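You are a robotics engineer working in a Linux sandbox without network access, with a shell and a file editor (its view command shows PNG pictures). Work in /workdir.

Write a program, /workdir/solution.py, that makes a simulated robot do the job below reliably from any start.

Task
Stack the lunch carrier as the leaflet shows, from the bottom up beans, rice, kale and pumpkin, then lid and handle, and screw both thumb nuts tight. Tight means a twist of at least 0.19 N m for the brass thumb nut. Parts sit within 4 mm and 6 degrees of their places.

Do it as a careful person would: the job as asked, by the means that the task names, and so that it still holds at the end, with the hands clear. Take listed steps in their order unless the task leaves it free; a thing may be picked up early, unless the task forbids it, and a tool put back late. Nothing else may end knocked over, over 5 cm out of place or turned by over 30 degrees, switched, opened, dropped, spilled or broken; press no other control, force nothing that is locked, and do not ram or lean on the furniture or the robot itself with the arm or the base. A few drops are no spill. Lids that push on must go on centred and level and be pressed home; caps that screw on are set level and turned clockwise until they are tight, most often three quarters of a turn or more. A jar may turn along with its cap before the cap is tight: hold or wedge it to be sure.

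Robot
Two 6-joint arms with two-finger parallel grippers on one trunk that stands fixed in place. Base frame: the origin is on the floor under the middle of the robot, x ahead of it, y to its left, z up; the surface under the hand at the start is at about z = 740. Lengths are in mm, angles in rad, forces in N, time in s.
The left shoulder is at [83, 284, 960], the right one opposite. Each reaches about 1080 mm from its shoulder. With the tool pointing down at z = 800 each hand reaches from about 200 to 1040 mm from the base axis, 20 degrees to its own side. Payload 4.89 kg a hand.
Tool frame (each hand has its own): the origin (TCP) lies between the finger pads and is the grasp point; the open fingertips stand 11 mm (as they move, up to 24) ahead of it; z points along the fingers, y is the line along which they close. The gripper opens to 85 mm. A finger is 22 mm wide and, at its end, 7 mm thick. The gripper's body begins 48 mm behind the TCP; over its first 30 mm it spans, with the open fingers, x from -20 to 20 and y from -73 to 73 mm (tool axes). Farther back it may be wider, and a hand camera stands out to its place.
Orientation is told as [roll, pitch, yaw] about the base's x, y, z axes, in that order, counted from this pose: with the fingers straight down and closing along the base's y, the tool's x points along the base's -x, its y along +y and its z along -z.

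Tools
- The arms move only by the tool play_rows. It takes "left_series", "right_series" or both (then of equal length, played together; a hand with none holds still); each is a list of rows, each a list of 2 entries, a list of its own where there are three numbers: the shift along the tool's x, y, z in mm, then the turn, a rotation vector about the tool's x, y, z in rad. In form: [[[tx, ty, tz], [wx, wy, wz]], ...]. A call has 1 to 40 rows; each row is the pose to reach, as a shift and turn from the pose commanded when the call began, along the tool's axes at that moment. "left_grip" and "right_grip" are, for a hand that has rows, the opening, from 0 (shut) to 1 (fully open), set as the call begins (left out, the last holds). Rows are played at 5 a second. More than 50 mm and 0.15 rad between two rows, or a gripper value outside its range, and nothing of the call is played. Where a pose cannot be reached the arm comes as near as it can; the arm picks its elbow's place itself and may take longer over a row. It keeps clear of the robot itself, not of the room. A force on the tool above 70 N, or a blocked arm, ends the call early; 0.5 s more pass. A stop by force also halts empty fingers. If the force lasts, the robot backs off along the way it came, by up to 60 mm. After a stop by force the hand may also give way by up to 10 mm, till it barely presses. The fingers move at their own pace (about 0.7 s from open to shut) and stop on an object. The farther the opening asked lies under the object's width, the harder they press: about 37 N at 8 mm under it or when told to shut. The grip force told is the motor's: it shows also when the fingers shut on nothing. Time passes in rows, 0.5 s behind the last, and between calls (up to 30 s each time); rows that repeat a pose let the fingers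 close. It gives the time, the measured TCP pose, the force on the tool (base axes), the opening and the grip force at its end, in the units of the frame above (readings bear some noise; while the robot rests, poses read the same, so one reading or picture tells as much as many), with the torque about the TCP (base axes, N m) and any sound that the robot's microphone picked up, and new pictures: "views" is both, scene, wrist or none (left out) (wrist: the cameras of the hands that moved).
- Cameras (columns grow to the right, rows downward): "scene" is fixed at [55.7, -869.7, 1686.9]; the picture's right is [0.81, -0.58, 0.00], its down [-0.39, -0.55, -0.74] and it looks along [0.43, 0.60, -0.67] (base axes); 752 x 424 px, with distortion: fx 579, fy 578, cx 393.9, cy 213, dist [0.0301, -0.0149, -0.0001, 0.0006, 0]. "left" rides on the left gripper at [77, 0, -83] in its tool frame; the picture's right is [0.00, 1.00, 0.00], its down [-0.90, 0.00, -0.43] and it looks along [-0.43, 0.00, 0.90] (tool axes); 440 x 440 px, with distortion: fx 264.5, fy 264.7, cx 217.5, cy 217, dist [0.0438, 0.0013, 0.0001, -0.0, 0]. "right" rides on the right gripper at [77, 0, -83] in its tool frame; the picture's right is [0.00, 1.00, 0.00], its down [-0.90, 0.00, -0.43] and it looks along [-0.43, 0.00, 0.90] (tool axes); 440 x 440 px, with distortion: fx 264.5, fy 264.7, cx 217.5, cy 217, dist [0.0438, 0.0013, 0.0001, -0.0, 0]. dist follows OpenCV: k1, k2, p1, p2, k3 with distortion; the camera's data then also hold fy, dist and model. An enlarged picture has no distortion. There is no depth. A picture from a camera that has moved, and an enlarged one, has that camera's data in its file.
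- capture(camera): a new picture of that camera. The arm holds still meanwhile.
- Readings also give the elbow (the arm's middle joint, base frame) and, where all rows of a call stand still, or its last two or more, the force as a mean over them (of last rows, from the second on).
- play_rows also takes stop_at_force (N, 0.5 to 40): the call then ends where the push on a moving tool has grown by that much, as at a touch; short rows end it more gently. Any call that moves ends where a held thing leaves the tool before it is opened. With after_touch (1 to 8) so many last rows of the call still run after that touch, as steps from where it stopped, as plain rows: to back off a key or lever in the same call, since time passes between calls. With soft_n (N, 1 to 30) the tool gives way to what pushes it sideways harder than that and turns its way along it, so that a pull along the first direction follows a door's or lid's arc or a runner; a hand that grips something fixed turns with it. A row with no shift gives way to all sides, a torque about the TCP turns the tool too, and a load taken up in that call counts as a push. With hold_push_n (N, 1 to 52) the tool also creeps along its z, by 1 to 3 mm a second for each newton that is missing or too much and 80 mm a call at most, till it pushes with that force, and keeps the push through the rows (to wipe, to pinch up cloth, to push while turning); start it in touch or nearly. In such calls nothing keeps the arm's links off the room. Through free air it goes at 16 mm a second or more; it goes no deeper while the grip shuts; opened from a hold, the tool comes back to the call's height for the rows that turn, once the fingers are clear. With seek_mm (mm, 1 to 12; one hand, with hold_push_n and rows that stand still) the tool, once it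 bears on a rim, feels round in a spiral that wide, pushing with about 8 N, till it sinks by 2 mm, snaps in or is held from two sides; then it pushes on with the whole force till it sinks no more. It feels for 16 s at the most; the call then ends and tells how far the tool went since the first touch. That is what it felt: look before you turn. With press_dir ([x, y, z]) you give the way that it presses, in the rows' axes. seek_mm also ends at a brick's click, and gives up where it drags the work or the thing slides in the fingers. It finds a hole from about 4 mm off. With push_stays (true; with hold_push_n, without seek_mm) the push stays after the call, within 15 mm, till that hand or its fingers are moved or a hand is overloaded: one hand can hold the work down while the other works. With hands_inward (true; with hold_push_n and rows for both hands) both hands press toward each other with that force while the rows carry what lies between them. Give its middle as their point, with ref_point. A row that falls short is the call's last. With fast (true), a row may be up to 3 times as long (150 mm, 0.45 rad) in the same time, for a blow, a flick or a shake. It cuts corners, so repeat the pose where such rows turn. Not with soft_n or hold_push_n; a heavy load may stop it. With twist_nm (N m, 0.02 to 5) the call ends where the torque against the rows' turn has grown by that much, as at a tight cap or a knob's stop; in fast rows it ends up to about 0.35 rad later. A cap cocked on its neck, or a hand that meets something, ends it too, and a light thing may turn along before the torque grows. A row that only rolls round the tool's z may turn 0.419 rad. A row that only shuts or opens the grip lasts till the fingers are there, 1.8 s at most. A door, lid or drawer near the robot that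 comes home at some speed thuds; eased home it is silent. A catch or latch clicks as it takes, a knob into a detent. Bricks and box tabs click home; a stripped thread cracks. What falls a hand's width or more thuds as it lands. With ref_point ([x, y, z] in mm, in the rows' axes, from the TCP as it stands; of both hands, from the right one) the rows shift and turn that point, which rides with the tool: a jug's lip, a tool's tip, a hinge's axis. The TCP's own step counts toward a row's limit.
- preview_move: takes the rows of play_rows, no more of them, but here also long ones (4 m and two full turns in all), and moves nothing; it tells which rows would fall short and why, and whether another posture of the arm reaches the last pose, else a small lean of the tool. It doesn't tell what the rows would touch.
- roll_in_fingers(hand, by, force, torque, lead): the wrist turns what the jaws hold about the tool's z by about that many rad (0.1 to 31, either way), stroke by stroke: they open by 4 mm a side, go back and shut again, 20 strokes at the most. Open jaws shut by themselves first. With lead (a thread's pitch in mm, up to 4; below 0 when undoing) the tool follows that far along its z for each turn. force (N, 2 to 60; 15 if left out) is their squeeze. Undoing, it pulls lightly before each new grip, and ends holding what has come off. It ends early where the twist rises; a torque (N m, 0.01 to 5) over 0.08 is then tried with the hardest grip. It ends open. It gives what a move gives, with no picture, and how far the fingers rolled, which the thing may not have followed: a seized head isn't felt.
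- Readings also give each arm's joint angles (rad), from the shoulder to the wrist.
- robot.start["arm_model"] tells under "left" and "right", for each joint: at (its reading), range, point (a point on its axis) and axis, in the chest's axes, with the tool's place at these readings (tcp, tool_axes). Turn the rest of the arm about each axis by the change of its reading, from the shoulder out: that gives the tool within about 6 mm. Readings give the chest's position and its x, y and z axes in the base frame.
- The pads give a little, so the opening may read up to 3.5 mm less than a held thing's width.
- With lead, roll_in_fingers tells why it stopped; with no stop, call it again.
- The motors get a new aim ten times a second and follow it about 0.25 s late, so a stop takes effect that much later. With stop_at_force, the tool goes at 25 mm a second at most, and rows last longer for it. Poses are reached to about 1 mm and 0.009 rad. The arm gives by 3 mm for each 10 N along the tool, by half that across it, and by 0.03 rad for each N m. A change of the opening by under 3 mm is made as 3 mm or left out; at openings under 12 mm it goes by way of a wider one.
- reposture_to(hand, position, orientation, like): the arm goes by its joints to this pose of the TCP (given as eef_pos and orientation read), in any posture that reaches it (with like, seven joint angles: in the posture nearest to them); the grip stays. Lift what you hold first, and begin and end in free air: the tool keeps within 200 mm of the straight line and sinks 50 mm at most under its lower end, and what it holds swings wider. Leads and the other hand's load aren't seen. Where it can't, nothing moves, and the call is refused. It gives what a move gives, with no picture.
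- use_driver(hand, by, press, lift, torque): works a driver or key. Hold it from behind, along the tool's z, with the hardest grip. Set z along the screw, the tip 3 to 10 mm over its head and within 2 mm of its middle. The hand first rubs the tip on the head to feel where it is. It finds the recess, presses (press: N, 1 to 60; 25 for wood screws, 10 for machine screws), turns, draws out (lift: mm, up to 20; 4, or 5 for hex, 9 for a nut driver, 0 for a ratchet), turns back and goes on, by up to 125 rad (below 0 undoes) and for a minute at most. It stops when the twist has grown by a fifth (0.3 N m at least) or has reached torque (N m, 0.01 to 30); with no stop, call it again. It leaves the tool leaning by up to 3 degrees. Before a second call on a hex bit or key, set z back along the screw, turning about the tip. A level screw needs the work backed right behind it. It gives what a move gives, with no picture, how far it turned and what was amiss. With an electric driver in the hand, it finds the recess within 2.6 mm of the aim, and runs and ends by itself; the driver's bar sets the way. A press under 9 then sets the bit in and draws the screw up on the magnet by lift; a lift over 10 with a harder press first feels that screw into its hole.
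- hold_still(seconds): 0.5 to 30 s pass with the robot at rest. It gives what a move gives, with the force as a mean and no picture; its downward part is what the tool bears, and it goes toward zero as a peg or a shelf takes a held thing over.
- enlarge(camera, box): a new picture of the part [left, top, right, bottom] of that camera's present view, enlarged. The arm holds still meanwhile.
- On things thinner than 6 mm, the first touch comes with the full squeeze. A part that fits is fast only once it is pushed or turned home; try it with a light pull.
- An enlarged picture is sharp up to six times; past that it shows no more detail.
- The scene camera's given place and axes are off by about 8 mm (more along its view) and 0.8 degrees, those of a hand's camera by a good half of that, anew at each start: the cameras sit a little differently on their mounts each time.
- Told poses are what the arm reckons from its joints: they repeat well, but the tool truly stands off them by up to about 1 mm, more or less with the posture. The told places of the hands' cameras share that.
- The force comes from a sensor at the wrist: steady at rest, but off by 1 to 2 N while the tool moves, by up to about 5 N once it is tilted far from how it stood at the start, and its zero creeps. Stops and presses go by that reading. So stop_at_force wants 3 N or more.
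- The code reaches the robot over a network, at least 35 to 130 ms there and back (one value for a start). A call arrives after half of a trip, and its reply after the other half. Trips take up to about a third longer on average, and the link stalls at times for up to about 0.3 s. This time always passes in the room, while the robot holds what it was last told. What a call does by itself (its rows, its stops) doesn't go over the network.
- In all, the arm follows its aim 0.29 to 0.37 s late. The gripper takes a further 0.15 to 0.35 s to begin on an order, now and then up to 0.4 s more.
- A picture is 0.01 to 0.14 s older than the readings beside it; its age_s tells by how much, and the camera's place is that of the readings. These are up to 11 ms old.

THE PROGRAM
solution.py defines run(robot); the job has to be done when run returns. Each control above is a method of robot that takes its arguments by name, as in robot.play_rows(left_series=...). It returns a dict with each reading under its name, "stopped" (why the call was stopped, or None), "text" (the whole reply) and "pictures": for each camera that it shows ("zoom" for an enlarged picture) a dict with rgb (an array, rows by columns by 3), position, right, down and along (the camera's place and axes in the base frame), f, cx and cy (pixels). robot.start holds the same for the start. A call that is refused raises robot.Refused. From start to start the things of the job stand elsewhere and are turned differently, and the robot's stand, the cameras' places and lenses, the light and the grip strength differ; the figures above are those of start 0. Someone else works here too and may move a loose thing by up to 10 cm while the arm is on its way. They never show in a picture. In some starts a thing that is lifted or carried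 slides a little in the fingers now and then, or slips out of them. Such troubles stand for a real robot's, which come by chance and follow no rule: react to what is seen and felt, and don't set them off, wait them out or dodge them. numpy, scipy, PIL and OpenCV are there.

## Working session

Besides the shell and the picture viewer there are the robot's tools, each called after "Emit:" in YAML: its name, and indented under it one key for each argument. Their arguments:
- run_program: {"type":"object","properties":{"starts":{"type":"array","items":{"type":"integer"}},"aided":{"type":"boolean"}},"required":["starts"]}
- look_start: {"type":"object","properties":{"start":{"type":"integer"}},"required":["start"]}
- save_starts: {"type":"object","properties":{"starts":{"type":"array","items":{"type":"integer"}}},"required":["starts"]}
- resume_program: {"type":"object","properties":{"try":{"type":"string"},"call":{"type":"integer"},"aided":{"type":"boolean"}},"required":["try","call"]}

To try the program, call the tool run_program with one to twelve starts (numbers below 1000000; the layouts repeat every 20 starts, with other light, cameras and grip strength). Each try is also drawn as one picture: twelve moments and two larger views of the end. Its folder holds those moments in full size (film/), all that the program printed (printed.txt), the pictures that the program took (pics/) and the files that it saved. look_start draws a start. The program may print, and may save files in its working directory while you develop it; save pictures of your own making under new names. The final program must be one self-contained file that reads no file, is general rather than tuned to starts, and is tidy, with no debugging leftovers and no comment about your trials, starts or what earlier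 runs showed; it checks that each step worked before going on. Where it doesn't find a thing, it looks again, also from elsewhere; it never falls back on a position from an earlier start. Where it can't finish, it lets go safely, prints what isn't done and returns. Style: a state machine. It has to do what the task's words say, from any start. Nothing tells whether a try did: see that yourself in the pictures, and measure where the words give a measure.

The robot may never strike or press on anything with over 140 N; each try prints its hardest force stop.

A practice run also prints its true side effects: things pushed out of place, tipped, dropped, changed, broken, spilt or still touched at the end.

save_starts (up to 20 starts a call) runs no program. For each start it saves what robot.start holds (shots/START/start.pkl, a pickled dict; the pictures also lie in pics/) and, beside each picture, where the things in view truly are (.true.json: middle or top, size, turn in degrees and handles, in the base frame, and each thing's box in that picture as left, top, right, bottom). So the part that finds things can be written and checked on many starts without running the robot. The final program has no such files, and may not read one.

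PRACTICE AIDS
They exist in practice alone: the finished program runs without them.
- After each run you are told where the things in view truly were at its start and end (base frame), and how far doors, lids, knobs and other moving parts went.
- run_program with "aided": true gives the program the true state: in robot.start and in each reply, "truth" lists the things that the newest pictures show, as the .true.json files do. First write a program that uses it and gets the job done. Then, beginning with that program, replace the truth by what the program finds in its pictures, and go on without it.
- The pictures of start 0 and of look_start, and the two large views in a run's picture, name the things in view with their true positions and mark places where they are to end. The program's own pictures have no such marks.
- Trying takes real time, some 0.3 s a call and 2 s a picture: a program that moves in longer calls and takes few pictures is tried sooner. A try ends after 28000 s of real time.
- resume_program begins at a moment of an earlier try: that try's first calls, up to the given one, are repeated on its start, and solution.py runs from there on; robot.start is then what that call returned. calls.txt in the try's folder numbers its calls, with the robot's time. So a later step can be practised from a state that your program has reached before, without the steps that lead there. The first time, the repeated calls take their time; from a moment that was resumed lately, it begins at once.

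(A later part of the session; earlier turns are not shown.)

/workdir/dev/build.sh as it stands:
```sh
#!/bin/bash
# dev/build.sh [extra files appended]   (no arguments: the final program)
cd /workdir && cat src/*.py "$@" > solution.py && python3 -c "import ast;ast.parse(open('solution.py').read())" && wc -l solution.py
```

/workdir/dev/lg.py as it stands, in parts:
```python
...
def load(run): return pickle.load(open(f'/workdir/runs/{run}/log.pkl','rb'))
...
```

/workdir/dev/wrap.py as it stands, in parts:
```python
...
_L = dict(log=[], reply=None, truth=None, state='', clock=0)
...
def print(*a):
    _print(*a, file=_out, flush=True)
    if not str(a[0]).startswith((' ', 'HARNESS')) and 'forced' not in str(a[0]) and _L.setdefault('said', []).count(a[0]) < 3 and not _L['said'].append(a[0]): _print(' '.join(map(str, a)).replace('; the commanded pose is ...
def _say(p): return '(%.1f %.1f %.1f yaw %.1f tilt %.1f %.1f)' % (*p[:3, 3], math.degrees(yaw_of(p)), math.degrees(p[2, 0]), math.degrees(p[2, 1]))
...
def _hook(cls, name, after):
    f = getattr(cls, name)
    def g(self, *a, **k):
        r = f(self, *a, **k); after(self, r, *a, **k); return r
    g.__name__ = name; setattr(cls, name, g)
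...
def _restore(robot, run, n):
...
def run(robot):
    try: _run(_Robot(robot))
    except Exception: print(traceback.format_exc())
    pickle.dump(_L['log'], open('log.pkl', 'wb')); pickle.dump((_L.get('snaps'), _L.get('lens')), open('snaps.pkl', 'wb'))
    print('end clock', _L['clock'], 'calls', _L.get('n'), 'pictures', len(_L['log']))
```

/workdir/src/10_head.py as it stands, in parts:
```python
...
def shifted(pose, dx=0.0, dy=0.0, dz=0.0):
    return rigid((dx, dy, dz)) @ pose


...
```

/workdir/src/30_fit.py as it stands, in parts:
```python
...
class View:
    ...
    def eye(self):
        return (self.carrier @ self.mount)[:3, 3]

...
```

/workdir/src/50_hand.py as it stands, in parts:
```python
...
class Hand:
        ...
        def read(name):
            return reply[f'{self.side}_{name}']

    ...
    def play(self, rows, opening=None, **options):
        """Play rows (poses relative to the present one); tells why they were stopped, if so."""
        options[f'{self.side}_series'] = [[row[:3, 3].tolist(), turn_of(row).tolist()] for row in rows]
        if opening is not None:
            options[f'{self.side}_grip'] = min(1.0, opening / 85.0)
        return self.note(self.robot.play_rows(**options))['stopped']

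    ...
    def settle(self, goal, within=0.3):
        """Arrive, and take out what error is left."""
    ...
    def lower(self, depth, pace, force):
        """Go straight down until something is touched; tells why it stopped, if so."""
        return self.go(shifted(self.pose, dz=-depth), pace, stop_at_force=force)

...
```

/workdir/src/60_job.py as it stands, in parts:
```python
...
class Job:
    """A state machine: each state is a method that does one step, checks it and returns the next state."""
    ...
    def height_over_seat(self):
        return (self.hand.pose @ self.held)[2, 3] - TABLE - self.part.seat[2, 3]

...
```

```bash
cd /workdir && awk '/approach first nut/{f=1} f' runs/037_start56/dev.txt | cut -c1-230 | head -130
```

```text
   438 #253 approach first nut right
    made out 0:0.92/143 180:0.61/48 at [828. 162. 751.] true [828.0, 162.0, 748.0] tilt 0 yaw 34.0 z [740.0, 757.0]
   449 #258 pick first nut left
    grip left (827.9 162.0 766.5 yaw -0.0 tilt 0.0 0.0) room 56
    held (-0.4 -0.1 26.7 yaw 0.0 tilt 0.2 -0.0) gap 25.5 err[0.4 0.3 -0.6 0.0] m 0.89 0.80
    close 0:0.89/242
   461 #266 align first nut left
    skim to (699.1 59.1 820.9 yaw 5.1 tilt -0.2 0.2) left 145
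    carrier (679.2 -105.2 740.0 yaw -21.2 tilt 0.0 0.0) err[-0.8 -2.2 0.0 0.8] m 0.82 0.82 0.82 0.67
    TEXT left hand out of reach, approached as far as the arm can: row 4 (row 4: joint 3 at its end (1 is at the shoulder); short by 9.0 mm and 0.0 rad) [745.3, -115.8, 1021.7] [-0.002, -0.005, 0.222] [0.51, 1.182, 0.0, 0.019, 1.2
first nut: the left hand did not arrive (out of reach)
   474 #273 recover first nut left
   475 #274 align first nut left
    carrier (678.5 -104.7 740.0 yaw -21.2 tilt 0.0 0.0) err[-1.5 -1.7 0.0 0.8] m 0.84 0.83 0.84 0.67
    TEXT left hand out of reach, approached as far as the arm can: row 4 (row 4: joint 3 at its end (1 is at the shoulder); short by 9.0 mm and 0.0 rad) [744.6, -115.6, 1022.1] [0.0, -0.005, 0.232] [0.51, 1.168, 0.0, 0.045, 1.216,
first nut: the left hand did not arrive (out of reach)
   480 #278 recover first nut left
   481 #279 align first nut left
    carrier (679.6 -103.6 740.0 yaw -21.4 tilt 0.0 0.0) err[-0.4 -0.6 0.0 0.6] m 0.83 0.83 0.83 0.68
    TEXT left hand out of reach, approached as far as the arm can: row 4 (row 4: joint 3 at its end (1 is at the shoulder); short by 10.0 mm and 0.0 rad) [747.5, -111.7, 1022.9] [-0.004, 0.002, 0.223] [0.503, 1.175, 0.0, 0.03, 1.2
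first nut: the left hand did not arrive (out of reach)
   486 #283 recover first nut left
   487 #284 put_down first nut left
    skim to (700.6 119.9 1050.1 yaw -14.2 tilt 0.3 -0.1) left 1
    lower [66  5  5] z 775.4 F [ 1.7  0.4 -0.1] 
    lower [16.   1.5  3. ] z 766.2 F [1.1 0.5 1.3] stopped in row 11 (left hand): the force on the tool changed
   506 #291 approach first nut left
    made out 0:0.95/152 180:0.64/64 at [701. 119. 751.] true [701.0, 119.0, 748.0] tilt 0 yaw 20.0 z [740.0, 757.0]
   507 #294 pick first nut left
    grip left (701.0 119.0 766.5 yaw -22.5 tilt 0.0 0.0) room 101
    held (-0.4 0.1 26.5 yaw -22.5 tilt 0.1 0.1) gap 25.2 err[0.0 -0.1 -0.9 0.0] m 0.95 0.88
    close 0:0.95/235
   521 #304 align first nut left
    skim to (699.9 58.9 820.6 yaw -11.7 tilt -0.1 0.0) left 142
    carrier (678.0 -104.7 740.0 yaw -21.4 tilt 0.0 0.0) err[-2.0 -1.7 0.0 0.6] m 0.82 0.82 0.82 0.69
    TEXT left hand out of reach, approached as far as the arm can: row 5 (row 5: joint 3 at its end (1 is at the shoulder); short by 8.0 mm and 0.0 rad) [742.2, -122.1, 1021.6] [-0.005, -0.008, 0.227] [0.518, 1.169, 0.0, 0.045, 1.
    held (-0.4 0.1 26.6 yaw -22.5 tilt 0.1 0.1) gap 25.2 err[0.5 -0.1 -0.5 0.0] m 0.88
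   538 #316 set_nut first nut left
    lower [14.   1.5  4. ] z 954.4 F [1.2 0.1 0.1] stopped in row 8 (left hand): the force on the tool changed 
   547 #320 run_down first nut left
    lower [-6.   0.7  3. ] z 947.7 F [ 0.8  0.2 -0.3] stopped in row 6 (left hand): the force on the tool changed 
    strokes 0.03/5 . . . 0.04/3 . . . . . . . . . . 0.10/2 0.25/3 0.26/5 0.37/4 0.33/5 0.34/5 0.35/4 0.37/3 0.28/5 grip 35.0
   694 #372 approach second nut left
    made out 0:0.97/155 180:0.65/68 at [909. 156. 751.] true [909.0, 156.0, 748.0] tilt 0 yaw -8.0 z [740.0, 757.0]
   697 #375 pick second nut left
    grip left (908.7 155.7 766.5 yaw -0.0 tilt 0.0 0.0) room 192
    held (-0.1 -0.0 26.8 yaw 0.0 tilt 0.7 -0.1) gap 25.5 err[0.1 -0.2 -0.6 0.0] m 0.86 0.87
    close 0:0.86/225
   712 #386 align second nut left
    skim to (695.2 54.1 820.7 yaw 5.9 tilt 0.3 -0.3) left 115
    carrier (674.4 -146.9 740.0 yaw 9.6 tilt 0.0 0.0) err[0.4 -0.9 0.0 -0.4] m 0.28 0.90 0.59
    carrier (675.2 -148.0 740.0 yaw 9.8 tilt 0.0 0.0) err[1.2 -2.0 0.0 -0.2] m 0.88 0.87 0.87 0.76
    held (-0.0 -0.1 26.7 yaw 0.0 tilt 0.7 -0.1) gap 25.5 err[0.1 0.5 -0.6 0.0] m 0.86
   744 #405 set_nut second nut left
    lower [14.   1.5  4. ] z 955.0 F [1.4 0.3 1.2] stopped in row 8 (left hand): the force on the tool changed 
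second nut: it does not go onto its rod
   754 #409 recover second nut left
   756 #410 align second nut left
    carrier (676.1 -148.3 740.0 yaw 9.7 tilt 0.0 0.0) err[1.1 -2.3 0.0 -0.3] m 0.83 0.83 0.83 0.76
    held (-0.1 -0.0 26.7 yaw 0.0 tilt 0.6 -0.1) gap 25.5 err[0.1 0.0 -0.2 0.0] m 0.84
   769 #420 set_nut second nut left
    lower [14.   1.5  4. ] z 955.0 F [ 1.1 -0.2  1.3] stopped in row 8 (left hand): the force on the tool changed 
   779 #424 run_down second nut left
    lower [-6.   0.7  3. ] z 947.0 F [0.2 0.6 0.3] stopped in row 6 (left hand): the force on the tool changed 
    strokes . 0.04/3 . . . . . . . . 0.04/3 . . . . . . . . . . . . . grip 34.9
   926 #477 tighten second nut left
    carrier (674.1 -149.7 740.0 yaw 11.2 tilt 0.0 0.0) err[1.1 -0.7 0.0 -0.8] m 0.79 0.79 0.79 0.79
    lower [25  5  5] z 947.6 F [1.3 0.  0.6] 
    strokes . . . . . . . 0.11/1 grip 34.7
   986 #503 tighten first nut left
    carrier (675.3 -148.6 740.0 yaw 12.2 tilt 0.0 0.0) err[2.3 0.4 0.0 0.2] m 0.72 0.72 0.72 0.81
    lower [25  5  5] z 946.7 F [1.  0.3 0.6] 
    strokes 0.04/5 . . . . 0.10/1 8 7 10 9 6 8 7 10 -5 8 8 9 6 8 9 9 11 10 10 8 S0.09/1 10 12 9 13 11 11 11 12 13 12 13 13 14 16 14 16 17 19 17 14 S0.16/0 16 20 19 20 20 20 21 20 17 20 21 21 24 21 22 25 31 S0.26/1 grip 34.6
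  1108 #586 tighten second nut left
    TEXT left hand out of reach, approached as far as the arm can: row 2 (row 2: joint 3 at its end (1 is at the shoulder); short by 13.0 mm and 0.0 rad) [740.9, -134.5, 1005.5] [-0.003, -0.011, -0.218] [0.531, 1.203, 0.0, 0.021, 
second nut: the left hand did not arrive (out of reach)
  1109 #587 recover second nut left
  1112 #589 tighten second nut left
    carrier (675.9 -149.4 740.0 yaw 10.3 tilt 0.0 0.0) err[1.9 -0.4 0.0 -0.7] m 0.85 0.85 0.85 0.77
    lower [25  5  5] z 947.0 F [0.5 0.2 0.6] 
    strokes 8 8 17 22 20 20 13 20 24 25 23 25 25 25 29 29 S0.28/0 grip 34.7
  1148 #616 tighten first nut left
    carrier (675.9 -148.9 740.0 yaw 10.9 tilt 0.0 0.0) err[1.9 0.1 0.0 0.9] m 0.78 0.78 0.78 0.91
    lower [25  5  5] z 947.6 F [0.8 0.  0.9] 
    strokes 16 13 10 25 42 43 S0.41/1 grip 34.4
  1175 #635 tighten second nut left
    TEXT left hand out of reach, approached as far as the arm can: row 2 (row 2: joint 3 at its end (1 is at the shoulder); short by 21.0 mm and 0.0 rad) [743.0, -134.6, 997.2] [-0.005, -0.003, 0.429] [0.529, 1.21, 0.0, 0.028, 1.2
second nut: the left hand did not arrive (out of reach)
  1177 #636 recover second nut left
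  1180 #638 tighten second nut left
    carrier (674.9 -149.2 740.0 yaw 9.8 tilt 0.0 0.0) err[-0.1 -0.2 0.0 -0.2] m 0.83 0.84 0.84 0.79
    lower [25  5  5] z 947.1 F [0.9 0.1 1. ] 
    strokes 29 28 S0.27/1 grip 35.1
  1198 #651 finish second nut left
The first nut bears 0.41 N m.
The second nut bears 0.27 N m.
end clock 1204.2 calls 653 pictures 121
```

```bash
cd /workdir && sed -n '318,326p;344,372p' runs/037_start56/calls.txt | cut -c1-260; ls runs/037_start56/film
```

```text
318 542.5 s play_rows
319 545.2 s play_rows
320 547.0 s play_rows
321 548.4 s play_rows
322 551.1 s play_rows
323 553.7 s play_rows
324 557.2 s play_rows
325 559.8 s play_rows
326 562.9 s play_rows
344 614.3 s play_rows
345 617.1 s play_rows
346 619.8 s play_rows
347 622.8 s play_rows
348 625.7 s play_rows
349 629.0 s play_rows
350 631.8 s play_rows
351 634.8 s play_rows
352 637.6 s play_rows
353 640.7 s play_rows
354 643.5 s play_rows
355 646.4 s play_rows
356 649.2 s play_rows
357 652.2 s play_rows
358 654.9 s play_rows
359 657.9 s play_rows
360 661.1 s play_rows
361 664.1 s play_rows
362 667.0 s play_rows
363 670.0 s play_rows
364 672.7 s play_rows
365 675.7 s play_rows
366 678.4 s play_rows
367 681.4 s play_rows
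368 684.1 s play_rows
369 687.1 s play_rows
370 690.0 s play_rows
371 692.1 s play_rows
372 694.0 s play_rows
00_0s.png
01_39s.png
02_92s.png
03_139s.png
04_198s.png
05_280s.png
06_440s.png
07_604s.png
08_787s.png
09_922s.png
10_1078s.png
11_1204s.png
```

```bash
cd /workdir && cat > dev/t5.py <<'E'

def _resume(robot, run, n):
    job, name = _restore(robot, run, n)
    Job.start = getattr(Job, name)
    job.run()
def _verbose(s, r, rows, *a, **k):
    rep = _L['reply']; t = s.robot.r.capture(camera='left').get('truth') or []
    fr = [x for x in t if 'frame' in x['name'] or 'handle' in x['name']]; nut = [x for x in t if 'nut' in x['name'] and x['centre'][2] > 900]
    print('    P', a, _say(s.pose), 'F', s.force, 'M', rep['left_moment'], 'gap %.1f' % s.gap, [(x['centre'], x['yaw']) for x in fr + nut], np.round(rep['left_joint angles'][1:4], 2))
def _run(robot):
    _hook(Hand, 'play', _verbose)
    Job.approach = lambda self: None
    _resume(robot, '037_start56', 320)
E
dev/build.sh dev/wrap.py dev/t5.py
```

```text
1436 solution.py
```

Emit:
resume_program:
  try: "037_start56"
  call: 320
  aided: true

```text
start 56: the program ran to its end; ended at 703 s after 105 calls; force stops 0; side effects: none; picture: runs/038_start56/film.png
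truly, at the start (base frame, mm): lunch carrier frame middle [680.0, -103.0, 834.0], turned -22.0 degrees; blue bean tin middle [891.0, -292.0, 761.0], turned 10.0 degrees; red rice tin middle [651.0, 114.0, 761.0], turned -57.0 degrees; yellow kale tin middle [565.0, -303.0, 761.0], turned -151.0 degrees; green pumpkin tin middle [853.0, 61.0, 761.0], turned -177.0 degrees; lunch carrier lid middle [917.0, -121.0, 758.0], turned -88.0 degrees; lunch carrier handle middle [814.0, -510.0, 774.0], turned -37.0 degrees; brass thumb nut middle [909.0, 156.0, 748.0], turned -8.0 degrees; brass thumb nut middle [828.0, 162.0, 748.0], turned 34.0 degrees
truly, at the end (base frame, mm): lunch carrier frame middle [673.0, -147.0, 834.0], turned 9.0 degrees; blue bean tin middle [673.0, -146.0, 773.0], turned 9.0 degrees; red rice tin middle [673.0, -147.0, 809.0], turned 9.0 degrees; yellow kale tin middle [673.0, -147.0, 845.0], turned -172.0 degrees; green pumpkin tin middle [673.0, -147.0, 881.0], turned -171.0 degrees; lunch carrier lid middle [673.0, -147.0, 914.0], turned 9.0 degrees; lunch carrier handle middle [673.0, -147.0, 944.0], turned 9.0 degrees; brass thumb nut middle [909.0, 156.0, 748.0], turned -8.0 degrees; brass thumb nut middle [741.0, -136.0, 928.0], turned -163.0 degrees; lunch carrier leaflet middle [1102.0, -119.0, 873.0], turned -92.0 degrees
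end clock 703.1 calls 53 pictures 0
```

```bash
cd /workdir && grep " P " runs/038_start56/dev.txt | sed 's/\[//g; s/\]//g; s/  */ /g; s/\.0,//g' | cut -c1-190
```

```text
 P (None,) (741.3 -129.9 947.9 yaw 12.8 tilt -0.2 -0.2) F 1.5 0. -0.2 M -0.01, 0.16, 0.0 gap 35.7 (673 -146 834 12.0), (673 -146 944 13.0), (740 -131 932 43.0) 1.07 0. 0.43
 P (35.5,) (741.3 -129.9 947.8 yaw 12.8 tilt -0.2 -0.2) F 1.5 0.2 -0.2 M -0.03, 0.15, 0.01 gap 35.7 (673 -146 834 12.0), (673 -146 944 13.0), (740 -131 932 43.0) 1.07 0. 0.43
 P (0,) (741.1 -131.9 947.6 yaw -55.7 tilt -0.2 -0.1) F 1.1 -4.9 -0.7 M -0.15, 0.41, 0.03 gap 26.1 (673 -146 834 13.0), (672 -142 945 13.0), (740 -130 932 -26.0) 1.08 0. 0.42
 P (35.5,) (741.5 -131.4 947.8 yaw 13.1 tilt -0.2 0.1) F 1.5 0.2 0.4 M -0.02, 0.18, 0.0 gap 35.7 (673 -146 834 13.0), (673 -146 944 13.0), (740 -131 932 -27.0) 1.08 0. 0.41
 P (0,) (741.2 -131.9 947.6 yaw -55.5 tilt -0.3 -0.0) F 1. -2.6 -0.4 M -0.08, 0.18, 0.04 gap 25.5 (673 -146 834 13.0), (672 -142 945 13.0), (741 -131 932 -96.0) 1.08 0. 0.42
 P (35.5,) (741.5 -131.5 947.8 yaw 12.7 tilt -0.1 0.2) F 1.7 -0.3 -0.6 M 0.05, 0.21, 0.0 gap 35.1 (673 -146 834 13.0), (673 -146 944 13.0), (741 -131 932 -96.0) 1.09 0. 0.4 
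 P (0,) (741.1 -131.8 947.1 yaw -55.8 tilt -0.3 0.0) F 0.3 -0.4 -0.5 M 0.03, 0.16, 0.03 gap 25.2 (673 -146 834 12.0), (672 -141 945 13.0), (741 -131 932 -164.0) 1.08 0. 0.43
 P (35.5,) (741.7 -131.3 947.8 yaw 13.0 tilt -0.3 0.0) F 1.8 -0.4 0. M 0.05, 0.23, 0.0 gap 36.0 (673 -146 834 12.0), (673 -146 944 13.0), (741 -131 932 -164.0) 1.08 0. 0.42
 P (0,) (741.3 -131.8 947.8 yaw -55.7 tilt -0.3 0.0) F 1.3 -0.5 0.1 M 0.04, 0.22, 0.01 gap 26.1 (673 -146 834 12.0), (672 -142 945 13.0), (741 -131 931 127.0) 1.08 0. 0.42
 P (35.5,) (741.4 -131.8 947.9 yaw 12.7 tilt -0.3 -0.0) F 1.6 0. -0.1 M -0.01, 0.19, 0.02 gap 35.7 (673 -146 834 12.0), (673 -146 944 13.0), (741 -131 931 127.0) 1.08 0. 0.42
 P (0,) (741.2 -131.8 947.8 yaw -56.0 tilt -0.3 0.1) F 1.4 -0.8 -0.4 M 0.04, 0.18, 0.03 gap 25.5 (674 -146 834 12.0), (672 -141 945 12.0), (741 -131 931 58.0) 1.08 0. 0.42
 P (35.5,) (741.4 -131.8 948.0 yaw 12.9 tilt -0.3 0.1) F 1.7 -0.1 -0.6 M 0 0.22, 0.0 gap 35.7 (674 -146 834 12.0), (673 -146 944 13.0), (741 -131 931 58.0) 1.08 0. 0.41
 P (0,) (741.2 -131.7 947.9 yaw -55.7 tilt -0.3 0.1) F 1.4 -0.4 -0.2 M -0.15, 0.3, 0.03 gap 24.9 (674 -146 834 12.0), (672 -141 945 12.0), (741 -131 931 -11.0) 1.08 0. 0.42
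 P (35.5,) (741.4 -131.8 947.6 yaw 12.8 tilt -0.3 0.1) F 1.9 0.7 -0.4 M -0.1, 0.21, 0.0 gap 36.0 (674 -146 834 12.0), (673 -146 944 13.0), (741 -131 931 -11.0) 1.08 0. 0.41
 P (0,) (741.2 -131.7 947.5 yaw -55.7 tilt -0.3 0.1) F 1.6 -0.6 -0.3 M 0 0.19, 0.03 gap 25.5 (674 -146 834 12.0), (672 -141 945 12.0), (741 -131 931 -79.0) 1.08 0. 0.43
 P (35.5,) (741.4 -131.7 947.9 yaw 12.7 tilt -0.4 0.1) F 1.8 0.6 -0.5 M -0.08, 0.21, 0.0 gap 35.1 (674 -146 834 12.0), (673 -146 944 12.0), (741 -132 931 -79.0) 1.08 0. 0.42
 P (0,) (741.2 -131.8 947.7 yaw -55.8 tilt -0.4 0.1) F 1.2 -0.7 0.2 M 0.02, 0.14, 0.03 gap 26.1 (674 -146 834 12.0), (672 -141 945 12.0), (741 -132 931 -148.0) 1.08 0. 0.43
 P (35.5,) (741.6 -132.0 947.8 yaw 13.0 tilt -0.3 -0.1) F 1.6 -0.1 0.2 M -0.01, 0.21, 0.0 gap 35.7 (674 -146 834 12.0), (673 -146 944 12.0), (741 -132 931 -148.0) 1.08 0. 0.42
 P (0,) (741.4 -131.9 947.7 yaw -55.9 tilt -0.2 0.1) F 1.2 0.4 -0.1 M -0.14, 0.28, 0.03 gap 25.5 (674 -146 834 12.0), (672 -141 945 12.0), (741 -132 930 143.0) 1.08 0. 0.42
 P (35.5,) (741.5 -131.9 947.9 yaw 13.0 tilt -0.2 0.2) F 1. 0.4 0. M -0.07, 0.11, 0.01 gap 35.1 (674 -146 834 12.0), (673 -146 944 12.0), (741 -132 930 143.0) 1.09 0. 0.4 
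 P (0,) (741.4 -131.8 947.8 yaw -55.7 tilt -0.2 0.1) F 1.6 0.4 -0.7 M -0.04, 0.22, 0.04 gap 25.5 (674 -146 834 12.0), (672 -141 945 12.0), (741 -132 930 75.0) 1.08 0. 0.42
 P (None,) (741.4 -131.8 947.8 yaw -55.8 tilt -0.2 0.1) F 1.5 0.3 -0.5 M -0.04, 0.23, -0.01 gap 25.5 (674 -146 834 12.0), (672 -141 945 12.0), (741 -132 930 75.0) 1.08 0. 0.42
 P (35.5,) (741.5 -131.8 948.1 yaw 12.9 tilt -0.2 0.1) F 1.7 0. -0.4 M 0.01, 0.21, 0.01 gap 35.1 (674 -146 834 12.0), (673 -146 944 12.0), (741 -132 930 75.0) 1.08 0. 0.41
 P (0,) (741.4 -131.9 948.0 yaw -55.7 tilt -0.2 0.1) F 1.8 0.3 -0.3 M -0.04, 0.24, 0.03 gap 26.1 (674 -146 834 12.0), (672 -141 945 12.0), (741 -132 930 6.0) 1.08 0. 0.42
 P (35.5,) (741.6 -131.9 948.3 yaw 12.8 tilt -0.3 0.2) F 1.4 0.1 -0.5 M -0.03, 0.16, 0.0 gap 35.7 (674 -146 834 12.0), (673 -146 944 12.0), (741 -132 930 6.0) 1.08 0. 0.41
 P (0,) (741.4 -131.9 948.2 yaw -55.7 tilt -0.3 0.2) F 2.1 0.1 -0.1 M -0.07, 0.22, 0.04 gap 25.5 (674 -146 834 12.0), (672 -141 945 12.0), (741 -132 930 -63.0) 1.08 0. 0.42
 P (35.5,) (741.5 -131.9 947.6 yaw 12.7 tilt -0.2 -0.1) F 1.3 0.5 -0.2 M -0.08, 0.14, 0.0 gap 35.7 (674 -146 834 12.0), (673 -146 944 12.0), (741 -132 930 -63.0) 1.08 0. 0.42
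 P (0,) (741.4 -131.8 947.3 yaw -55.7 tilt -0.2 0.0) F 1. 0. 0.1 M -0.04, 0.15, 0.03 gap 25.2 (674 -146 834 12.0), (672 -141 945 12.0), (741 -132 930 -131.0) 1.08 0. 0.42
 P (35.5,) (741.3 -132.0 947.7 yaw 12.6 tilt -0.5 0.0) F 1.7 0.3 -0.5 M -0.06, 0.2, 0.0 gap 36.0 (674 -146 834 12.0), (673 -146 944 12.0), (741 -132 930 -131.0) 1.08 0. 0.43
 P (0,) (741.3 -131.8 947.7 yaw -56.0 tilt -0.2 0.1) F 0.5 1.1 -0.1 M -0.27, 0.26, 0.02 gap 25.5 (674 -146 834 12.0), (672 -141 945 12.0), (741 -132 929 160.0) 1.08 0. 0.42
 P (35.5,) (741.5 -131.9 948.0 yaw 12.9 tilt -0.2 0.1) F 1.8 0.3 -0.3 M -0.06, 0.22, 0.01 gap 35.7 (674 -146 834 12.0), (674 -146 944 12.0), (741 -132 929 160.0) 1.08 0. 0.41
 P (0,) (741.4 -131.9 948.0 yaw -55.5 tilt -0.2 0.2) F 1.2 -0.1 0.3 M -0.02, 0.18, 0.03 gap 26.1 (674 -146 834 12.0), (672 -141 945 12.0), (741 -132 929 92.0) 1.08 0. 0.42
 P (35.5,) (741.6 -131.9 948.3 yaw 12.6 tilt -0.3 0.2) F 1.7 0.3 -0.7 M -0.06, 0.22, -0.01 gap 36.0 (674 -146 834 12.0), (673 -146 944 12.0), (741 -132 929 92.0) 1.08 0. 0.41
 P (0,) (741.4 -132.0 948.2 yaw -55.7 tilt -0.3 0.1) F 1.8 -0.6 0.2 M 0.03, 0.23, 0.14 gap 25.5 (674 -146 834 12.0), (672 -141 945 12.0), (741 -132 929 23.0) 1.08 0. 0.42
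 P (35.5,) (741.6 -131.9 947.8 yaw 12.8 tilt -0.3 0.1) F 1.3 0.3 -0.5 M -0.05, 0.14, -0.01 gap 35.1 (674 -146 834 12.0), (673 -146 944 12.0), (741 -132 929 23.0) 1.08 0. 0.41
 P (0,) (741.5 -132.1 947.7 yaw -55.5 tilt -0.2 0.2) F 2.3 -1. -0.2 M 0.04, 0.28, 0.23 gap 25.5 (674 -146 834 12.0), (672 -141 945 12.0), (741 -132 929 -45.0) 1.08 0. 0.42
 P (35.5,) (741.5 -132.0 947.8 yaw 12.4 tilt -0.2 0.2) F 1.8 -0.4 -0.6 M 0.05, 0.22, 0.01 gap 35.1 (674 -146 834 12.0), (673 -146 944 12.0), (741 -132 929 -45.0) 1.09 0. 0.4 
 P (0,) (741.4 -131.9 947.4 yaw -55.6 tilt 0.1 0.0) F 3.7 -2.1 -0.4 M 0.16, 0.35, 0.33 gap 26.1 (674 -146 834 12.0), (672 -141 945 12.0), (741 -132 929 -113.0) 1.09 0. 0.4 
 P (35.5,) (741.6 -132.9 948.1 yaw 12.1 tilt -0.2 -0.1) F 1.2 0.4 -0.1 M -0.07, 0.14, -0.01 gap 35.7 (674 -146 834 12.0), (673 -146 944 12.0), (741 -132 929 -113.0) 1.08 0. 0.41
 P (0,) (741.6 -132.7 948.1 yaw -56.1 tilt 0.3 0.1) F 4. -2.5 0.8 M 0.07, 0.44, 0.31 gap 26.1 (674 -146 834 12.0), (672 -142 945 12.0), (741 -132 929 178.0) 1.09 0. 0.38
 P (35.5,) (741.6 -133.2 947.4 yaw 12.8 tilt -0.3 0.0) F 1.4 -0.1 0.1 M 0.01, 0.17, -0.02 gap 35.7 (674 -146 834 12.0), (673 -146 944 12.0), (741 -132 929 178.0) 1.08 0. 0.41
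 P (0,) (741.1 -133.3 947.6 yaw -55.7 tilt 0.4 0.2) F 3.2 -2.7 0.6 M 0.15, 0.53, 0.33 gap 25.2 (674 -146 834 11.0), (672 -142 945 11.0), (741 -133 928 110.0) 1.1 0. 0.38
 P (35.5,) (742.5 -133.5 947.4 yaw 12.5 tilt -0.2 0.1) F 1.6 0.2 -0.1 M -0.03, 0.2, -0.02 gap 35.1 (674 -147 834 11.0), (673 -146 944 11.0), (741 -133 928 110.0) 1.1 0. 0.39
 P (0,) (741.9 -134.2 947.3 yaw -55.9 tilt 0.0 -0.1) F 2.2 -3.8 0. M 0.13, 0.39, 0.28 gap 25.5 (674 -146 834 11.0), (672 -142 945 11.0), (741 -133 928 41.0) 1.1 0. 0.38
 P (35.5,) (742.2 -134.7 947.7 yaw 12.8 tilt -0.3 0.2) F 1.8 0.3 -0.4 M -0.06, 0.21, -0.01 gap 35.7 (674 -147 834 11.0), (673 -146 944 11.0), (741 -133 928 41.0) 1.1 0. 0.38
 P (0,) (741.7 -135.0 947.9 yaw -55.4 tilt 0.1 0.1) F 3.1 -3.1 0.9 M 0.16, 0.42, 0.37 gap 26.1 (673 -147 835 10.0), (672 -143 945 10.0), (741 -134 928 -27.0) 1.1 0. 0.38
 P (35.5,) (742.3 -135.2 947.9 yaw 12.4 tilt -0.5 -0.1) F 1.8 -0.1 -0.3 M 0 0.22, -0.02 gap 36.0 (674 -147 834 10.0), (673 -146 944 10.0), (741 -135 928 -28.0) 1.09 0. 0.39
 P (0,) (741.5 -135.4 948.4 yaw -55.9 tilt 0.2 0.0) F 0. -3.3 1.1 M 0.19, 0.34, 0.36 gap 25.5 (673 -146 835 9.0), (672 -142 945 9.0), (741 -135 928 -97.0) 1.1 0. 0.36
 P (35.5,) (742.1 -136.2 948.2 yaw 12.4 tilt -0.1 0.1) F 1.7 0. -0.3 M 0 0.2, 0.0 gap 35.7 (673 -147 834 9.0), (673 -146 944 10.0), (741 -135 928 -96.0) 1.1 0. 0.36
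 P (0,) (741.6 -135.9 948.3 yaw -55.9 tilt 0.3 0.0) F 2.3 -3.2 0.2 M 0.16, 0.5, 0.36 gap 25.2 (673 -146 835 9.0), (672 -142 945 9.0), (741 -135 928 -164.0) 1.11 0. 0.35
 P (35.5,) (742.2 -136.0 948.1 yaw -56.1 tilt -0.1 0.2) F 1.7 0.6 0.5 M -0.11, 0.19, -0.02 gap 35.1 (673 -147 834 9.0), (673 -144 945 9.0), (741 -136 928 -163.0) 1.1 0. 0.38
 P (None,) (715.4 -113.9 1049.7 yaw -56.1 tilt -0.1 0.2) F 1.6 0. -0.4 M -0.02, 0.18, -0.01 gap 35.1 (673 -147 834 9.0), (673 -147 944 9.0), (741 -136 928 -163.0) 0.98 0. 0.34
```

```bash
cd /workdir && python3 - <<'E'
s=open('dev/t5.py').read()
s=s.replace("Job.approach = lambda self: None","Job.run_down = lambda self: None").replace("320","316")
s=s.replace("np.round(rep['left_joint angles'][1:4], 2))","'h %.1f' % _L['job'].height_over_seat() if _L['job'].held is not None else '', rep['text'][:300])")
open('dev/t5.py','w').write(s)
E
dev/build.sh dev/wrap.py dev/t5.py; grep -A1 "set_nut" runs/037_*/dev.txt | grep -v "^--" | sed 's/stopped in.*//; s/runs.037_//; s/.dev.txt//' | paste - - | cut -c1-150; grep "run_down" runs/037_*/dev.txt | cut -c1-70
```

```text
1436 solution.py
start54:   463 #285 set_nut first nut left	start54-    lower [14.   1.5  4. ] z 953.5 F [-0.5 -0.6  0.3] 
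start54:   645 #366 set_nut second nut left	start54-    lower [14.   1.5  4. ] z 950.6 F [-1.1 -0.2  0.5] 
start55:   461 #278 set_nut first nut left	start55-    lower [14.   1.5  4. ] z 950.4 F [ 0.5 -0.2  0.9] 
start55:   642 #358 set_nut second nut left	start55-    lower [14.   1.5  4. ] z 952.9 F [ 0.3  0.2 -0.3] 
start56:   538 #316 set_nut first nut left	start56-    lower [14.   1.5  4. ] z 954.4 F [1.2 0.1 0.1] 
start56:   744 #405 set_nut second nut left	start56-    lower [14.   1.5  4. ] z 955.0 F [1.4 0.3 1.2] 
start56:   769 #420 set_nut second nut left	start56-    lower [14.   1.5  4. ] z 955.0 F [ 1.1 -0.2  1.3] 
start57:   485 #293 set_nut first nut left	start57-    lower [14.   1.5  4. ] z 954.2 F [-1.5 -0.2  1. ] 
start57:   662 #371 set_nut second nut left	start57-    lower [14.   1.5  4. ] z 954.1 F [-0.2  0.   0.4] 
start58:   477 #293 set_nut first nut left	start58-    lower [14.   1.5  4. ] z 953.5 F [ 0.  -2.9 -0.2] 
start58:   659 #373 set_nut second nut left	start58-    lower [14.   1.5  4. ] z 954.8 F [-0.4 -1.5  1.4] 
start59:   500 #314 set_nut first nut left	start59-    lower [14.   1.5  4. ] z 950.4 F [ 0.6 -0.7  0.5] 
start59:   778 #453 set_nut second nut left	start59-    lower [14.   1.5  4. ] z 953.5 F [ 0.1 -0.7 -1.1] 
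runs/037_start54/dev.txt:   470 #288 run_down first nut left
runs/037_start54/dev.txt:   652 #369 run_down second nut left
runs/037_start55/dev.txt:   469 #281 run_down first nut left
runs/037_start55/dev.txt:   650 #361 run_down second nut left
runs/037_start56/dev.txt:   547 #320 run_down first nut left
runs/037_start56/dev.txt:   779 #424 run_down second nut left
runs/037_start57/dev.txt:   493 #296 run_down first nut left
runs/037_start57/dev.txt:   669 #374 run_down second nut left
runs/037_start58/dev.txt:   484 #296 run_down first nut left
runs/037_start58/dev.txt:   666 #376 run_down second nut left
runs/037_start59/dev.txt:   507 #317 run_down first nut left
runs/037_start59/dev.txt:   785 #456 run_down second nut left
```

Emit:
resume_program:
  try: "037_start56"
  call: 316
  aided: true

```text
start 56: the program ran to its end; ended at 982 s after 443 calls; force stops 0; side effects: none; picture: runs/039_start56/film.png
truly, at the start (base frame, mm): lunch carrier frame middle [680.0, -103.0, 834.0], turned -22.0 degrees; blue bean tin middle [891.0, -292.0, 761.0], turned 10.0 degrees; red rice tin middle [651.0, 114.0, 761.0], turned -57.0 degrees; yellow kale tin middle [565.0, -303.0, 761.0], turned -151.0 degrees; green pumpkin tin middle [853.0, 61.0, 761.0], turned -177.0 degrees; lunch carrier lid middle [917.0, -121.0, 758.0], turned -88.0 degrees; lunch carrier handle middle [814.0, -510.0, 774.0], turned -37.0 degrees; brass thumb nut middle [909.0, 156.0, 748.0], turned -8.0 degrees; brass thumb nut middle [828.0, 162.0, 748.0], turned 34.0 degrees
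truly, at the end (base frame, mm): lunch carrier frame middle [680.0, -103.0, 834.0], turned -22.0 degrees; blue bean tin middle [681.0, -102.0, 773.0], turned -22.0 degrees; red rice tin middle [681.0, -103.0, 809.0], turned -22.0 degrees; yellow kale tin middle [681.0, -103.0, 845.0], turned 157.0 degrees; green pumpkin tin middle [680.0, -102.0, 881.0], turned 158.0 degrees; lunch carrier lid middle [681.0, -103.0, 914.0], turned -23.0 degrees; lunch carrier handle middle [680.0, -102.0, 944.0], turned -22.0 degrees; brass thumb nut middle [909.0, 156.0, 748.0], turned -8.0 degrees; brass thumb nut middle [541.0, -280.0, 748.0], turned 49.0 degrees
first nut: it does not go onto its rod
first nut: the left hand did not arrive (out of reach)
first nut: the left hand did not arrive (out of reach)
first nut: the left hand did not arrive (out of reach)
first nut: the fingers shut at 0.0 mm
Not done: the first nut is not in its place.
Not done: the second nut is not in its place.
end clock 981.9 calls 254 pictures 64
```

```bash
cd /workdir && head -12 runs/039_start56/dev.txt | sed 's/\[//g; s/\]//g; s/  */ /g; s/\.0,//g' | cut -c1-420; grep -v " P \|^left\|^right\|^clock\|^chest\|^The\|^Moved" runs/039_start56/dev.txt | cut -c1-150 | sed -n '5,60p'
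```

```text
 539 #1 set_nut first nut left
 P (None,) (741.9 -130.3 954.4 yaw 13.0 tilt -0.4 -0.2) F 1.5 0.3 0.6 M -0.03, 0.23, 0.02 gap 25.2 (680 -103 834 -22.0), (680 -102 944 -22.0), (742 -130 937 56.0) h 3.8 clock: 541.0
left_eef_pos: 741.9, -130.3, 954.4
left_orientation: -0.003, -0.007, 0.227
left_contact_force: 1.5, 0.3, 0.6
left_moment: -0.03, 0.23, 0.02
left_finger_gap: 25.2
left_grip_force: 35.0
left_joint angles: 0.525, 1.073, 0 0.412, 1.492, 1.574, 0.752
left_elbow: 380.2, 225.9, 1
 lower 14. 1.5 4. z 954.4 F 1.5 0.3 0.6 stopped in row 8 (left hand): the force on the tool changed 
 P () (741.5 -129.4 954.6 yaw -55.6 tilt -0.5 0.4) F 1. 0.7 5.6 M 0.06, 0.19, 0.01 gap 25.2 (680 -103 834 -22.0), (680 -102 944 -22.0), (742 -130 937 -13.0) h 4.0 clock: 543.8
   552 #6 align first nut left
    carrier (679.4 -103.6 740.0 yaw -21.6 tilt 0.0 0.0) err[-0.6 -0.6 0.0 0.4] m 0.83 0.83 0.83 0.73
    TEXT left hand out of reach, approached as far as the arm can: row 4 (row 4: joint 3 at its end (1 is at the shoulder); short by 8.0 mm and 0.0 ra
first nut: the left hand did not arrive (out of reach)
   558 #10 recover first nut left
   560 #11 align first nut left
    carrier (677.8 -104.5 740.0 yaw -21.5 tilt 0.0 0.0) err[-2.2 -1.5 0.0 0.5] m 0.86 0.85 0.82 0.70
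    TEXT left hand out of reach, approached as far as the arm can: row 4 (row 4: joint 3 at its end (1 is at the shoulder); short by 9.0 mm and 0.0 ra
first nut: the left hand did not arrive (out of reach)
   565 #15 recover first nut left
   566 #16 put_down first nut left
    skim to (701.2 119.6 1050.7 yaw -14.3 tilt -0.3 0.2) left 1
    lower [66  5  5] z 775.0 F [ 1.6 -0.2 -0.3] 
    lower [16.   1.5  3. ] z 765.8 F [ 1.5 -0.4  0.7] stopped in row 11 (left hand): the force on the tool changed
   586 #23 approach first nut left
    made out 0:0.93/148 180:0.64/63 at [699. 120. 751.] true [699.0, 120.0, 748.0] tilt 0 yaw 29.0 z [740.0, 757.0]
   588 #26 pick first nut left
    grip left (699.5 119.9 766.5 yaw -22.5 tilt 0.0 0.0) room 102
    held (0.3 -0.2 27.1 yaw -22.5 tilt 0.3 0.0) gap 25.5 err[0.4 0.1 -0.6 0.0] m 0.93 0.91
    close 0:0.93/225
   601 #34 align first nut left
    skim to (699.3 61.7 821.8 yaw -11.3 tilt -0.3 -0.1) left 141
    carrier (678.8 -103.4 740.0 yaw -21.5 tilt 0.0 0.0) err[-1.2 -0.4 0.0 0.5] m 0.83 0.83 0.83 0.69
    TEXT left hand out of reach, approached as far as the arm can: row 4 (row 4: joint 3 at its end (1 is at the shoulder); short by 10.0 mm and 0.0 r
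first nut: the left hand did not arrive (out of reach)
   612 #40 recover first nut left
   613 #41 align first nut left
    carrier (679.5 -103.1 740.0 yaw -21.6 tilt 0.0 0.0) err[-0.5 -0.1 0.0 0.4] m 0.83 0.83 0.83 0.76
    TEXT left hand out of reach, approached as far as the arm can: row 4 (row 4: joint 3 at its end (1 is at the shoulder); short by 10.0 mm and 0.0 r
first nut: the left hand did not arrive (out of reach)
   618 #45 recover first nut left
   620 #46 align first nut left
    carrier (677.7 -104.5 740.0 yaw -21.4 tilt 0.0 0.0) err[-2.3 -1.5 0.0 0.6] m 0.82 0.83 0.82 0.69
    TEXT left hand out of reach, approached as far as the arm can: row 4 (row 4: joint 3 at its end (1 is at the shoulder); short by 9.0 mm and 0.0 ra
first nut: the left hand did not arrive (out of reach)
   624 #50 recover first nut left
   626 #51 put_down first nut left
    skim to (699.4 119.6 1048.3 yaw -14.1 tilt -0.3 -0.3) left 1
    lower [66  5  5] z 776.7 F [ 1.7  0.1 -0.3] 
    lower [16.   1.5  3. ] z 766.5 F [ 1.  -0.1  0.4] stopped in row 11 (left hand): the force on the tool changed
   646 #58 approach first nut left
    made out 0:0.93/147 180:0.61/50 at [700. 121. 751.] true [700.0, 121.0, 748.0] tilt 0 yaw 37.0 z [740.0, 757.0]
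   647 #61 pick first nut left
    grip left (699.5 121.3 766.5 yaw -22.5 tilt 0.0 0.0) room 104


r
    held (0.5 -0.3 26.9 yaw -22.5 tilt 0.3 0.0) gap 26.1 err[-0.2 -0.4 -1.0 0.0] m 0.96 0.90
    close 0:0.96/239
   663 #71 align first nut left
    skim to (699.7 63.0 822.1 yaw -11.2 tilt -0.1 -0.4) left 142
    carrier (679.3 -103.9 740.0 yaw -21.5 tilt 0.0 0.0) err[-0.7 -0.9 0.0 0.5] m 0.83 0.83 0.82 0.70
    TEXT left hand out of reach, approached as far as the arm can: row 4 (row 4: joint 3 at its end (1 is at the shoulder); short by 10.0 mm and 0.0 r
first nut: the left hand did not arrive (out of reach)
   674 #77 recover first nut left
   675 #78 align first nut left
```

```bash
cd /workdir && grep " P " runs/039_start56/dev.txt | head -5 | sed 's/\[//g; s/\]//g; s/  */ /g; s/\.0,//g' | cut -c1-220; grep "^ *[0-9]* #.* \(set_nut\|recover\|put_down\)" runs/039_start56/dev.txt | tail -5; grep "grip \|made out\|shut at" runs/039_start56/dev.txt | grep -v "^left\|^right" | tail -12 | cut -c1-150
```

```text
 P (None,) (741.9 -130.3 954.4 yaw 13.0 tilt -0.4 -0.2) F 1.5 0.3 0.6 M -0.03, 0.23, 0.02 gap 25.2 (680 -103 834 -22.0), (680 -102 944 -22.0), (742 -130 937 56.0) h 3.8 clock: 541.0
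 P () (741.5 -129.4 954.6 yaw -55.6 tilt -0.5 0.4) F 1. 0.7 5.6 M 0.06, 0.19, 0.01 gap 25.2 (680 -103 834 -22.0), (680 -102 944 -22.0), (742 -130 937 -13.0) h 4.0 clock: 543.8
 P () (742.2 -130.5 954.8 yaw 12.9 tilt -0.5 -0.3) F 4.1 -1. 5.9 M -0.07, 0.16, 0.0 gap 25.2 (680 -103 834 -22.0), (680 -102 944 -22.0), (743 -130 937 56.0) h 4.2 clock: 546.6
 P () (741.6 -129.8 954.6 yaw -55.9 tilt -0.3 0.3) F 0.9 0.7 5.9 M 0 0.25, 0.03 gap 25.2 (680 -103 834 -22.0), (680 -102 944 -22.0), (742 -130 937 -13.0) h 4.0 clock: 549.5
 P (None,) (719.4 -112.1 1046.7 yaw -55.9 tilt -0.1 0.2) F 1.7 -0.4 -1. M 0.06, 0.19, -0.01 gap 25.2 (680 -103 834 -22.0), (680 -102 944 -22.0), (719 -112 1029 -13.0) h 96.1 clock: 551.7
   886 #203 recover first nut left
   892 #208 recover first nut left
   898 #213 recover first nut left
   900 #214 put_down first nut left
   952 #244 put_down first nut left
    grip left (699.5 121.3 766.5 yaw -22.5 tilt 0.0 0.0) room 104
    made out 0:0.94/148 180:0.61/49 at [700. 120. 751.] true [700.0, 119.0, 748.0] tilt 0 yaw 45.0 z [740.0, 757.0]
    grip left (700.1 119.6 766.5 yaw -22.5 tilt 0.0 0.0) room 102
first nut: the fingers shut at 0.0 mm
    made out 0:0.96/146 180:0.67/74 at [785. 129. 751.] true [785.0, 129.0, 748.0] tilt 0 yaw 47.0 z [740.0, 757.0]
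    grip left (784.7 128.8 766.5 yaw -22.5 tilt 0.0 0.0) room 87
    made out 0:0.95/154 180:0.64/64 at [700. 120. 751.] true [699.0, 120.0, 748.0] tilt 0 yaw 56.0 z [740.0, 757.0]
    grip left (699.5 120.3 766.5 yaw -22.5 tilt 0.0 0.0) room 102
    made out 0:0.94/149 180:0.63/60 at [699. 122. 751.] true [699.0, 121.0, 748.0] tilt 0 yaw 64.0 z [740.0, 757.0]
    grip left (699.4 121.5 766.5 yaw -22.5 tilt 0.0 0.0) room 104
    made out 0:0.95/154 180:0.62/54 at [700. 120. 751.] true [700.0, 120.0, 748.0] tilt 0 yaw 72.0 z [740.0, 757.0]
    grip left (700.3 120.0 766.5 yaw -22.5 tilt 0.0 0.0) room 102
```

```bash
cd /workdir
cat > dev/t5.py <<'E'

def _show(s, label):
    rep = _L['reply']; t = s.robot.r.capture(camera=s.side).get('truth') or []
    fr = [x for x in t if 'frame' in x['name']]; nut = [x for x in t if 'nut' in x['name'] and x['centre'][2] > 900]
    txt = [l for l in rep['text'].split('\n') if not l.startswith(('left_', 'right_', 'clock', 'chest'))]
    print(' P', label, _say(s.pose), 'F', s.force, 'h %.1f' % _L['job'].height_over_seat(), [(x['centre'], x['yaw']) for x in fr + nut], rep['stopped'], txt, rep['clock'])
def _run(robot):
    job, name = _restore(robot, '037_start56', 316)
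    hand = job.hand
    home = hand.pose.copy()
    for dx, dy in ((0, 0), (4, 0), (2, 3.5), (2, -1.5), (0, 2), (4, 3)):
        hand.settle(shifted(home, dx, dy))
        hand.lower(14, 1.5, 4); _show(hand, 'touch %s %s' % (dx, dy))
        if job.height_over_seat() > 1.8:
            hand.play([np.eye(4)] * 3, hold_push_n=6, seek_mm=4); _show(hand, 'seek')
        r = hand.lower(-10, 0.7, 4); _show(hand, 'lift')
        if r: break
E
dev/build.sh dev/wrap.py dev/t5.py
```

```text
1440 solution.py
```

Emit:
resume_program:
  try: "037_start56"
  call: 316
  aided: true

```text
start 56: the program ran to its end; ended at 549 s after 8 calls; force stops 0; side effects: carrier nut1 is still touched; picture: runs/040_start56/film.png
truly, at the start (base frame, mm): lunch carrier frame middle [680.0, -103.0, 834.0], turned -22.0 degrees; blue bean tin middle [891.0, -292.0, 761.0], turned 10.0 degrees; red rice tin middle [651.0, 114.0, 761.0], turned -57.0 degrees; yellow kale tin middle [565.0, -303.0, 761.0], turned -151.0 degrees; green pumpkin tin middle [853.0, 61.0, 761.0], turned -177.0 degrees; lunch carrier lid middle [917.0, -121.0, 758.0], turned -88.0 degrees; lunch carrier handle middle [814.0, -510.0, 774.0], turned -37.0 degrees; brass thumb nut middle [909.0, 156.0, 748.0], turned -8.0 degrees; brass thumb nut middle [828.0, 162.0, 748.0], turned 34.0 degrees
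truly, at the end (base frame, mm): lunch carrier frame middle [680.0, -103.0, 834.0], turned -22.0 degrees; blue bean tin middle [681.0, -102.0, 773.0], turned -22.0 degrees; red rice tin middle [681.0, -103.0, 809.0], turned -22.0 degrees; yellow kale tin middle [681.0, -103.0, 845.0], turned 157.0 degrees; green pumpkin tin middle [680.0, -102.0, 881.0], turned 158.0 degrees; lunch carrier lid middle [680.0, -103.0, 914.0], turned -23.0 degrees; lunch carrier handle middle [682.0, -103.0, 944.0], turned -22.0 degrees; brass thumb nut middle [909.0, 156.0, 748.0], turned -8.0 degrees; brass thumb nut middle [744.0, -129.0, 932.0], turned 56.0 degrees; lunch carrier leaflet middle [1102.0, -119.0, 873.0], turned -92.0 degrees
end clock 548.6 calls 5 pictures 0
```

```bash
cd /workdir && grep " P " runs/040_start56/dev.txt | sed 's/\[//g; s/\]//g; s/  */ /g; s/\.0,//g; s/tilt [-0-9. ]*//' | cut -c1-520
```

```text
 P touch 0 0 (742.0 -130.0 954.7 yaw 13.0 ) F 1.7 0.3 0.4 h 4.1 (680 -103 834 -22.0), (742 -130 937 56.0) stopped in row 8 (left hand): the force on the tool changed by as much as was asked; the commanded pose now lies on the row's line, as far along as the tool got "left joints allow a turn about the tool's z of: 3.665, -2.269", "stopped in row 8 (left hand): the force on the tool changed by as much as was asked; the commanded pose now lies on the row's line, as far along as the tool got" 542.0
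 P seek (744.0 -129.0 949.5 yaw 13.0 ) F 1. 0.8 0.7 h -1.1 (680 -103 834 -22.0), (744 -129 932 56.0) stopped in row 3 (left hand): it sank and bears again, or is held from two sides; the commanded pose is now the measured one "left joints allow a turn about the tool's z of: 3.665, -2.269", 'the left tool went since the first touch: 2.2, 1.2, -5.1', 'stopped in row 3 (left hand): it sank and bears again, or is held from two sides; the commanded pose is now the measured one' 546.5
 P lift (744.0 -129.0 949.6 yaw 13.0 ) F 2.1 -0.1 -0.4 h -1.0 (680 -103 834 -22.0), (744 -129 932 56.0) stopped in row 6 (left hand): the force on the tool changed by as much as was asked; the commanded pose now lies on the row's line, as far along as the tool got "left joints allow a turn about the tool's z of: 3.665, -2.269", "stopped in row 6 (left hand): the force on the tool changed by as much as was asked; the commanded pose now lies on the row's line, as far along as the tool got" 548.6
```

```bash
cd /workdir && cat dev/vt.py | head -30; ls shots/0; python3 - <<'E'
import json,glob
f=glob.glob('/workdir/shots/0/**/*.true.json',recursive=True); print(f); print(json.dumps(json.load(open(f[0])))[:500])
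E
```

```text
import glob, pickle, sys, time
src = ''.join(open(f).read() for f in sorted(glob.glob('/workdir/src/*.py')))
exec(compile(src, 'src', 'exec'))
from PIL import Image
np.set_printoptions(precision=2, suppress=True, linewidth=200)
def overlay(view, shape, pose, scale=1, col=(255,0,255)):
    im = cv2.resize(view.rgb, None, fx=scale, fy=scale, interpolation=cv2.INTER_CUBIC).copy()
    pts, nrm, w = view.edges_of(shape, pose)
    for u, v in view.project(apply(pose, pts))[0]:
        cv2.circle(im, (int(((u + .5) * scale - .5) * 16), int(((v + .5) * scale - .5) * 16)), 12, col, -1, cv2.LINE_AA, 4)
    return im
def sheet(ims, cols, out='/workdir/v/a.png'):
    w, h = max(i.shape[1] for i in ims), max(i.shape[0] for i in ims)
    M = Image.new('RGB', (w * cols, h * ((len(ims) + cols - 1) // cols)))
    for k, i in enumerate(ims): M.paste(Image.fromarray(i), ((k % cols) * w, (k // cols) * h))
    M.save(out)
def true_pose(truth, name, k=0):
    t = [x for x in truth if name in x['name']][k]
    return upright(t['centre'][0], t['centre'][1], t['foot_top_z'][0], math.radians(t['yaw']))
def say(p): return '(%.2f %.2f %.2f yaw %.2f tilt %.2f %.2f)' % (*p[:3, 3], math.degrees(yaw_of(p)), math.degrees(p[2,0]), math.degrees(p[2,1]))
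def saym(m):
    d = inverse(CAMERA_MOUNT) @ m
    return '%s %s' % (d[:3, 3], turn_of(d) * 1000)
pics
start.pkl
['/workdir/shots/0/pics/000_scene.true.json', '/workdir/shots/0/pics/000_right.true.json', '/workdir/shots/0/pics/000_left.true.json']
{"time_s": 0.0, "things": [{"name": "lunch carrier frame", "centre": [512.0, 243.0, 834.0], "size": [176.0, 120.0, 189.0], "yaw": -148.0, "tilt": 0, "foot_top_z": [740.0, 929.0], "box": [263, 138, 317, 199]}, {"name": "blue bean tin", "centre": [677.0, -142.0, 761.0], "size": [161.0, 100.0, 42.0], "yaw": -80.0, "tilt": 0, "foot_top_z": [740.0, 782.0], "box": [406, 206, 463, 249]}, {"name": "red rice tin", "centre": [597.0, 492.0, 761.0], "size": [161.0, 100.0, 42.0], "yaw": 95.0, "tilt": 0, "foo
```

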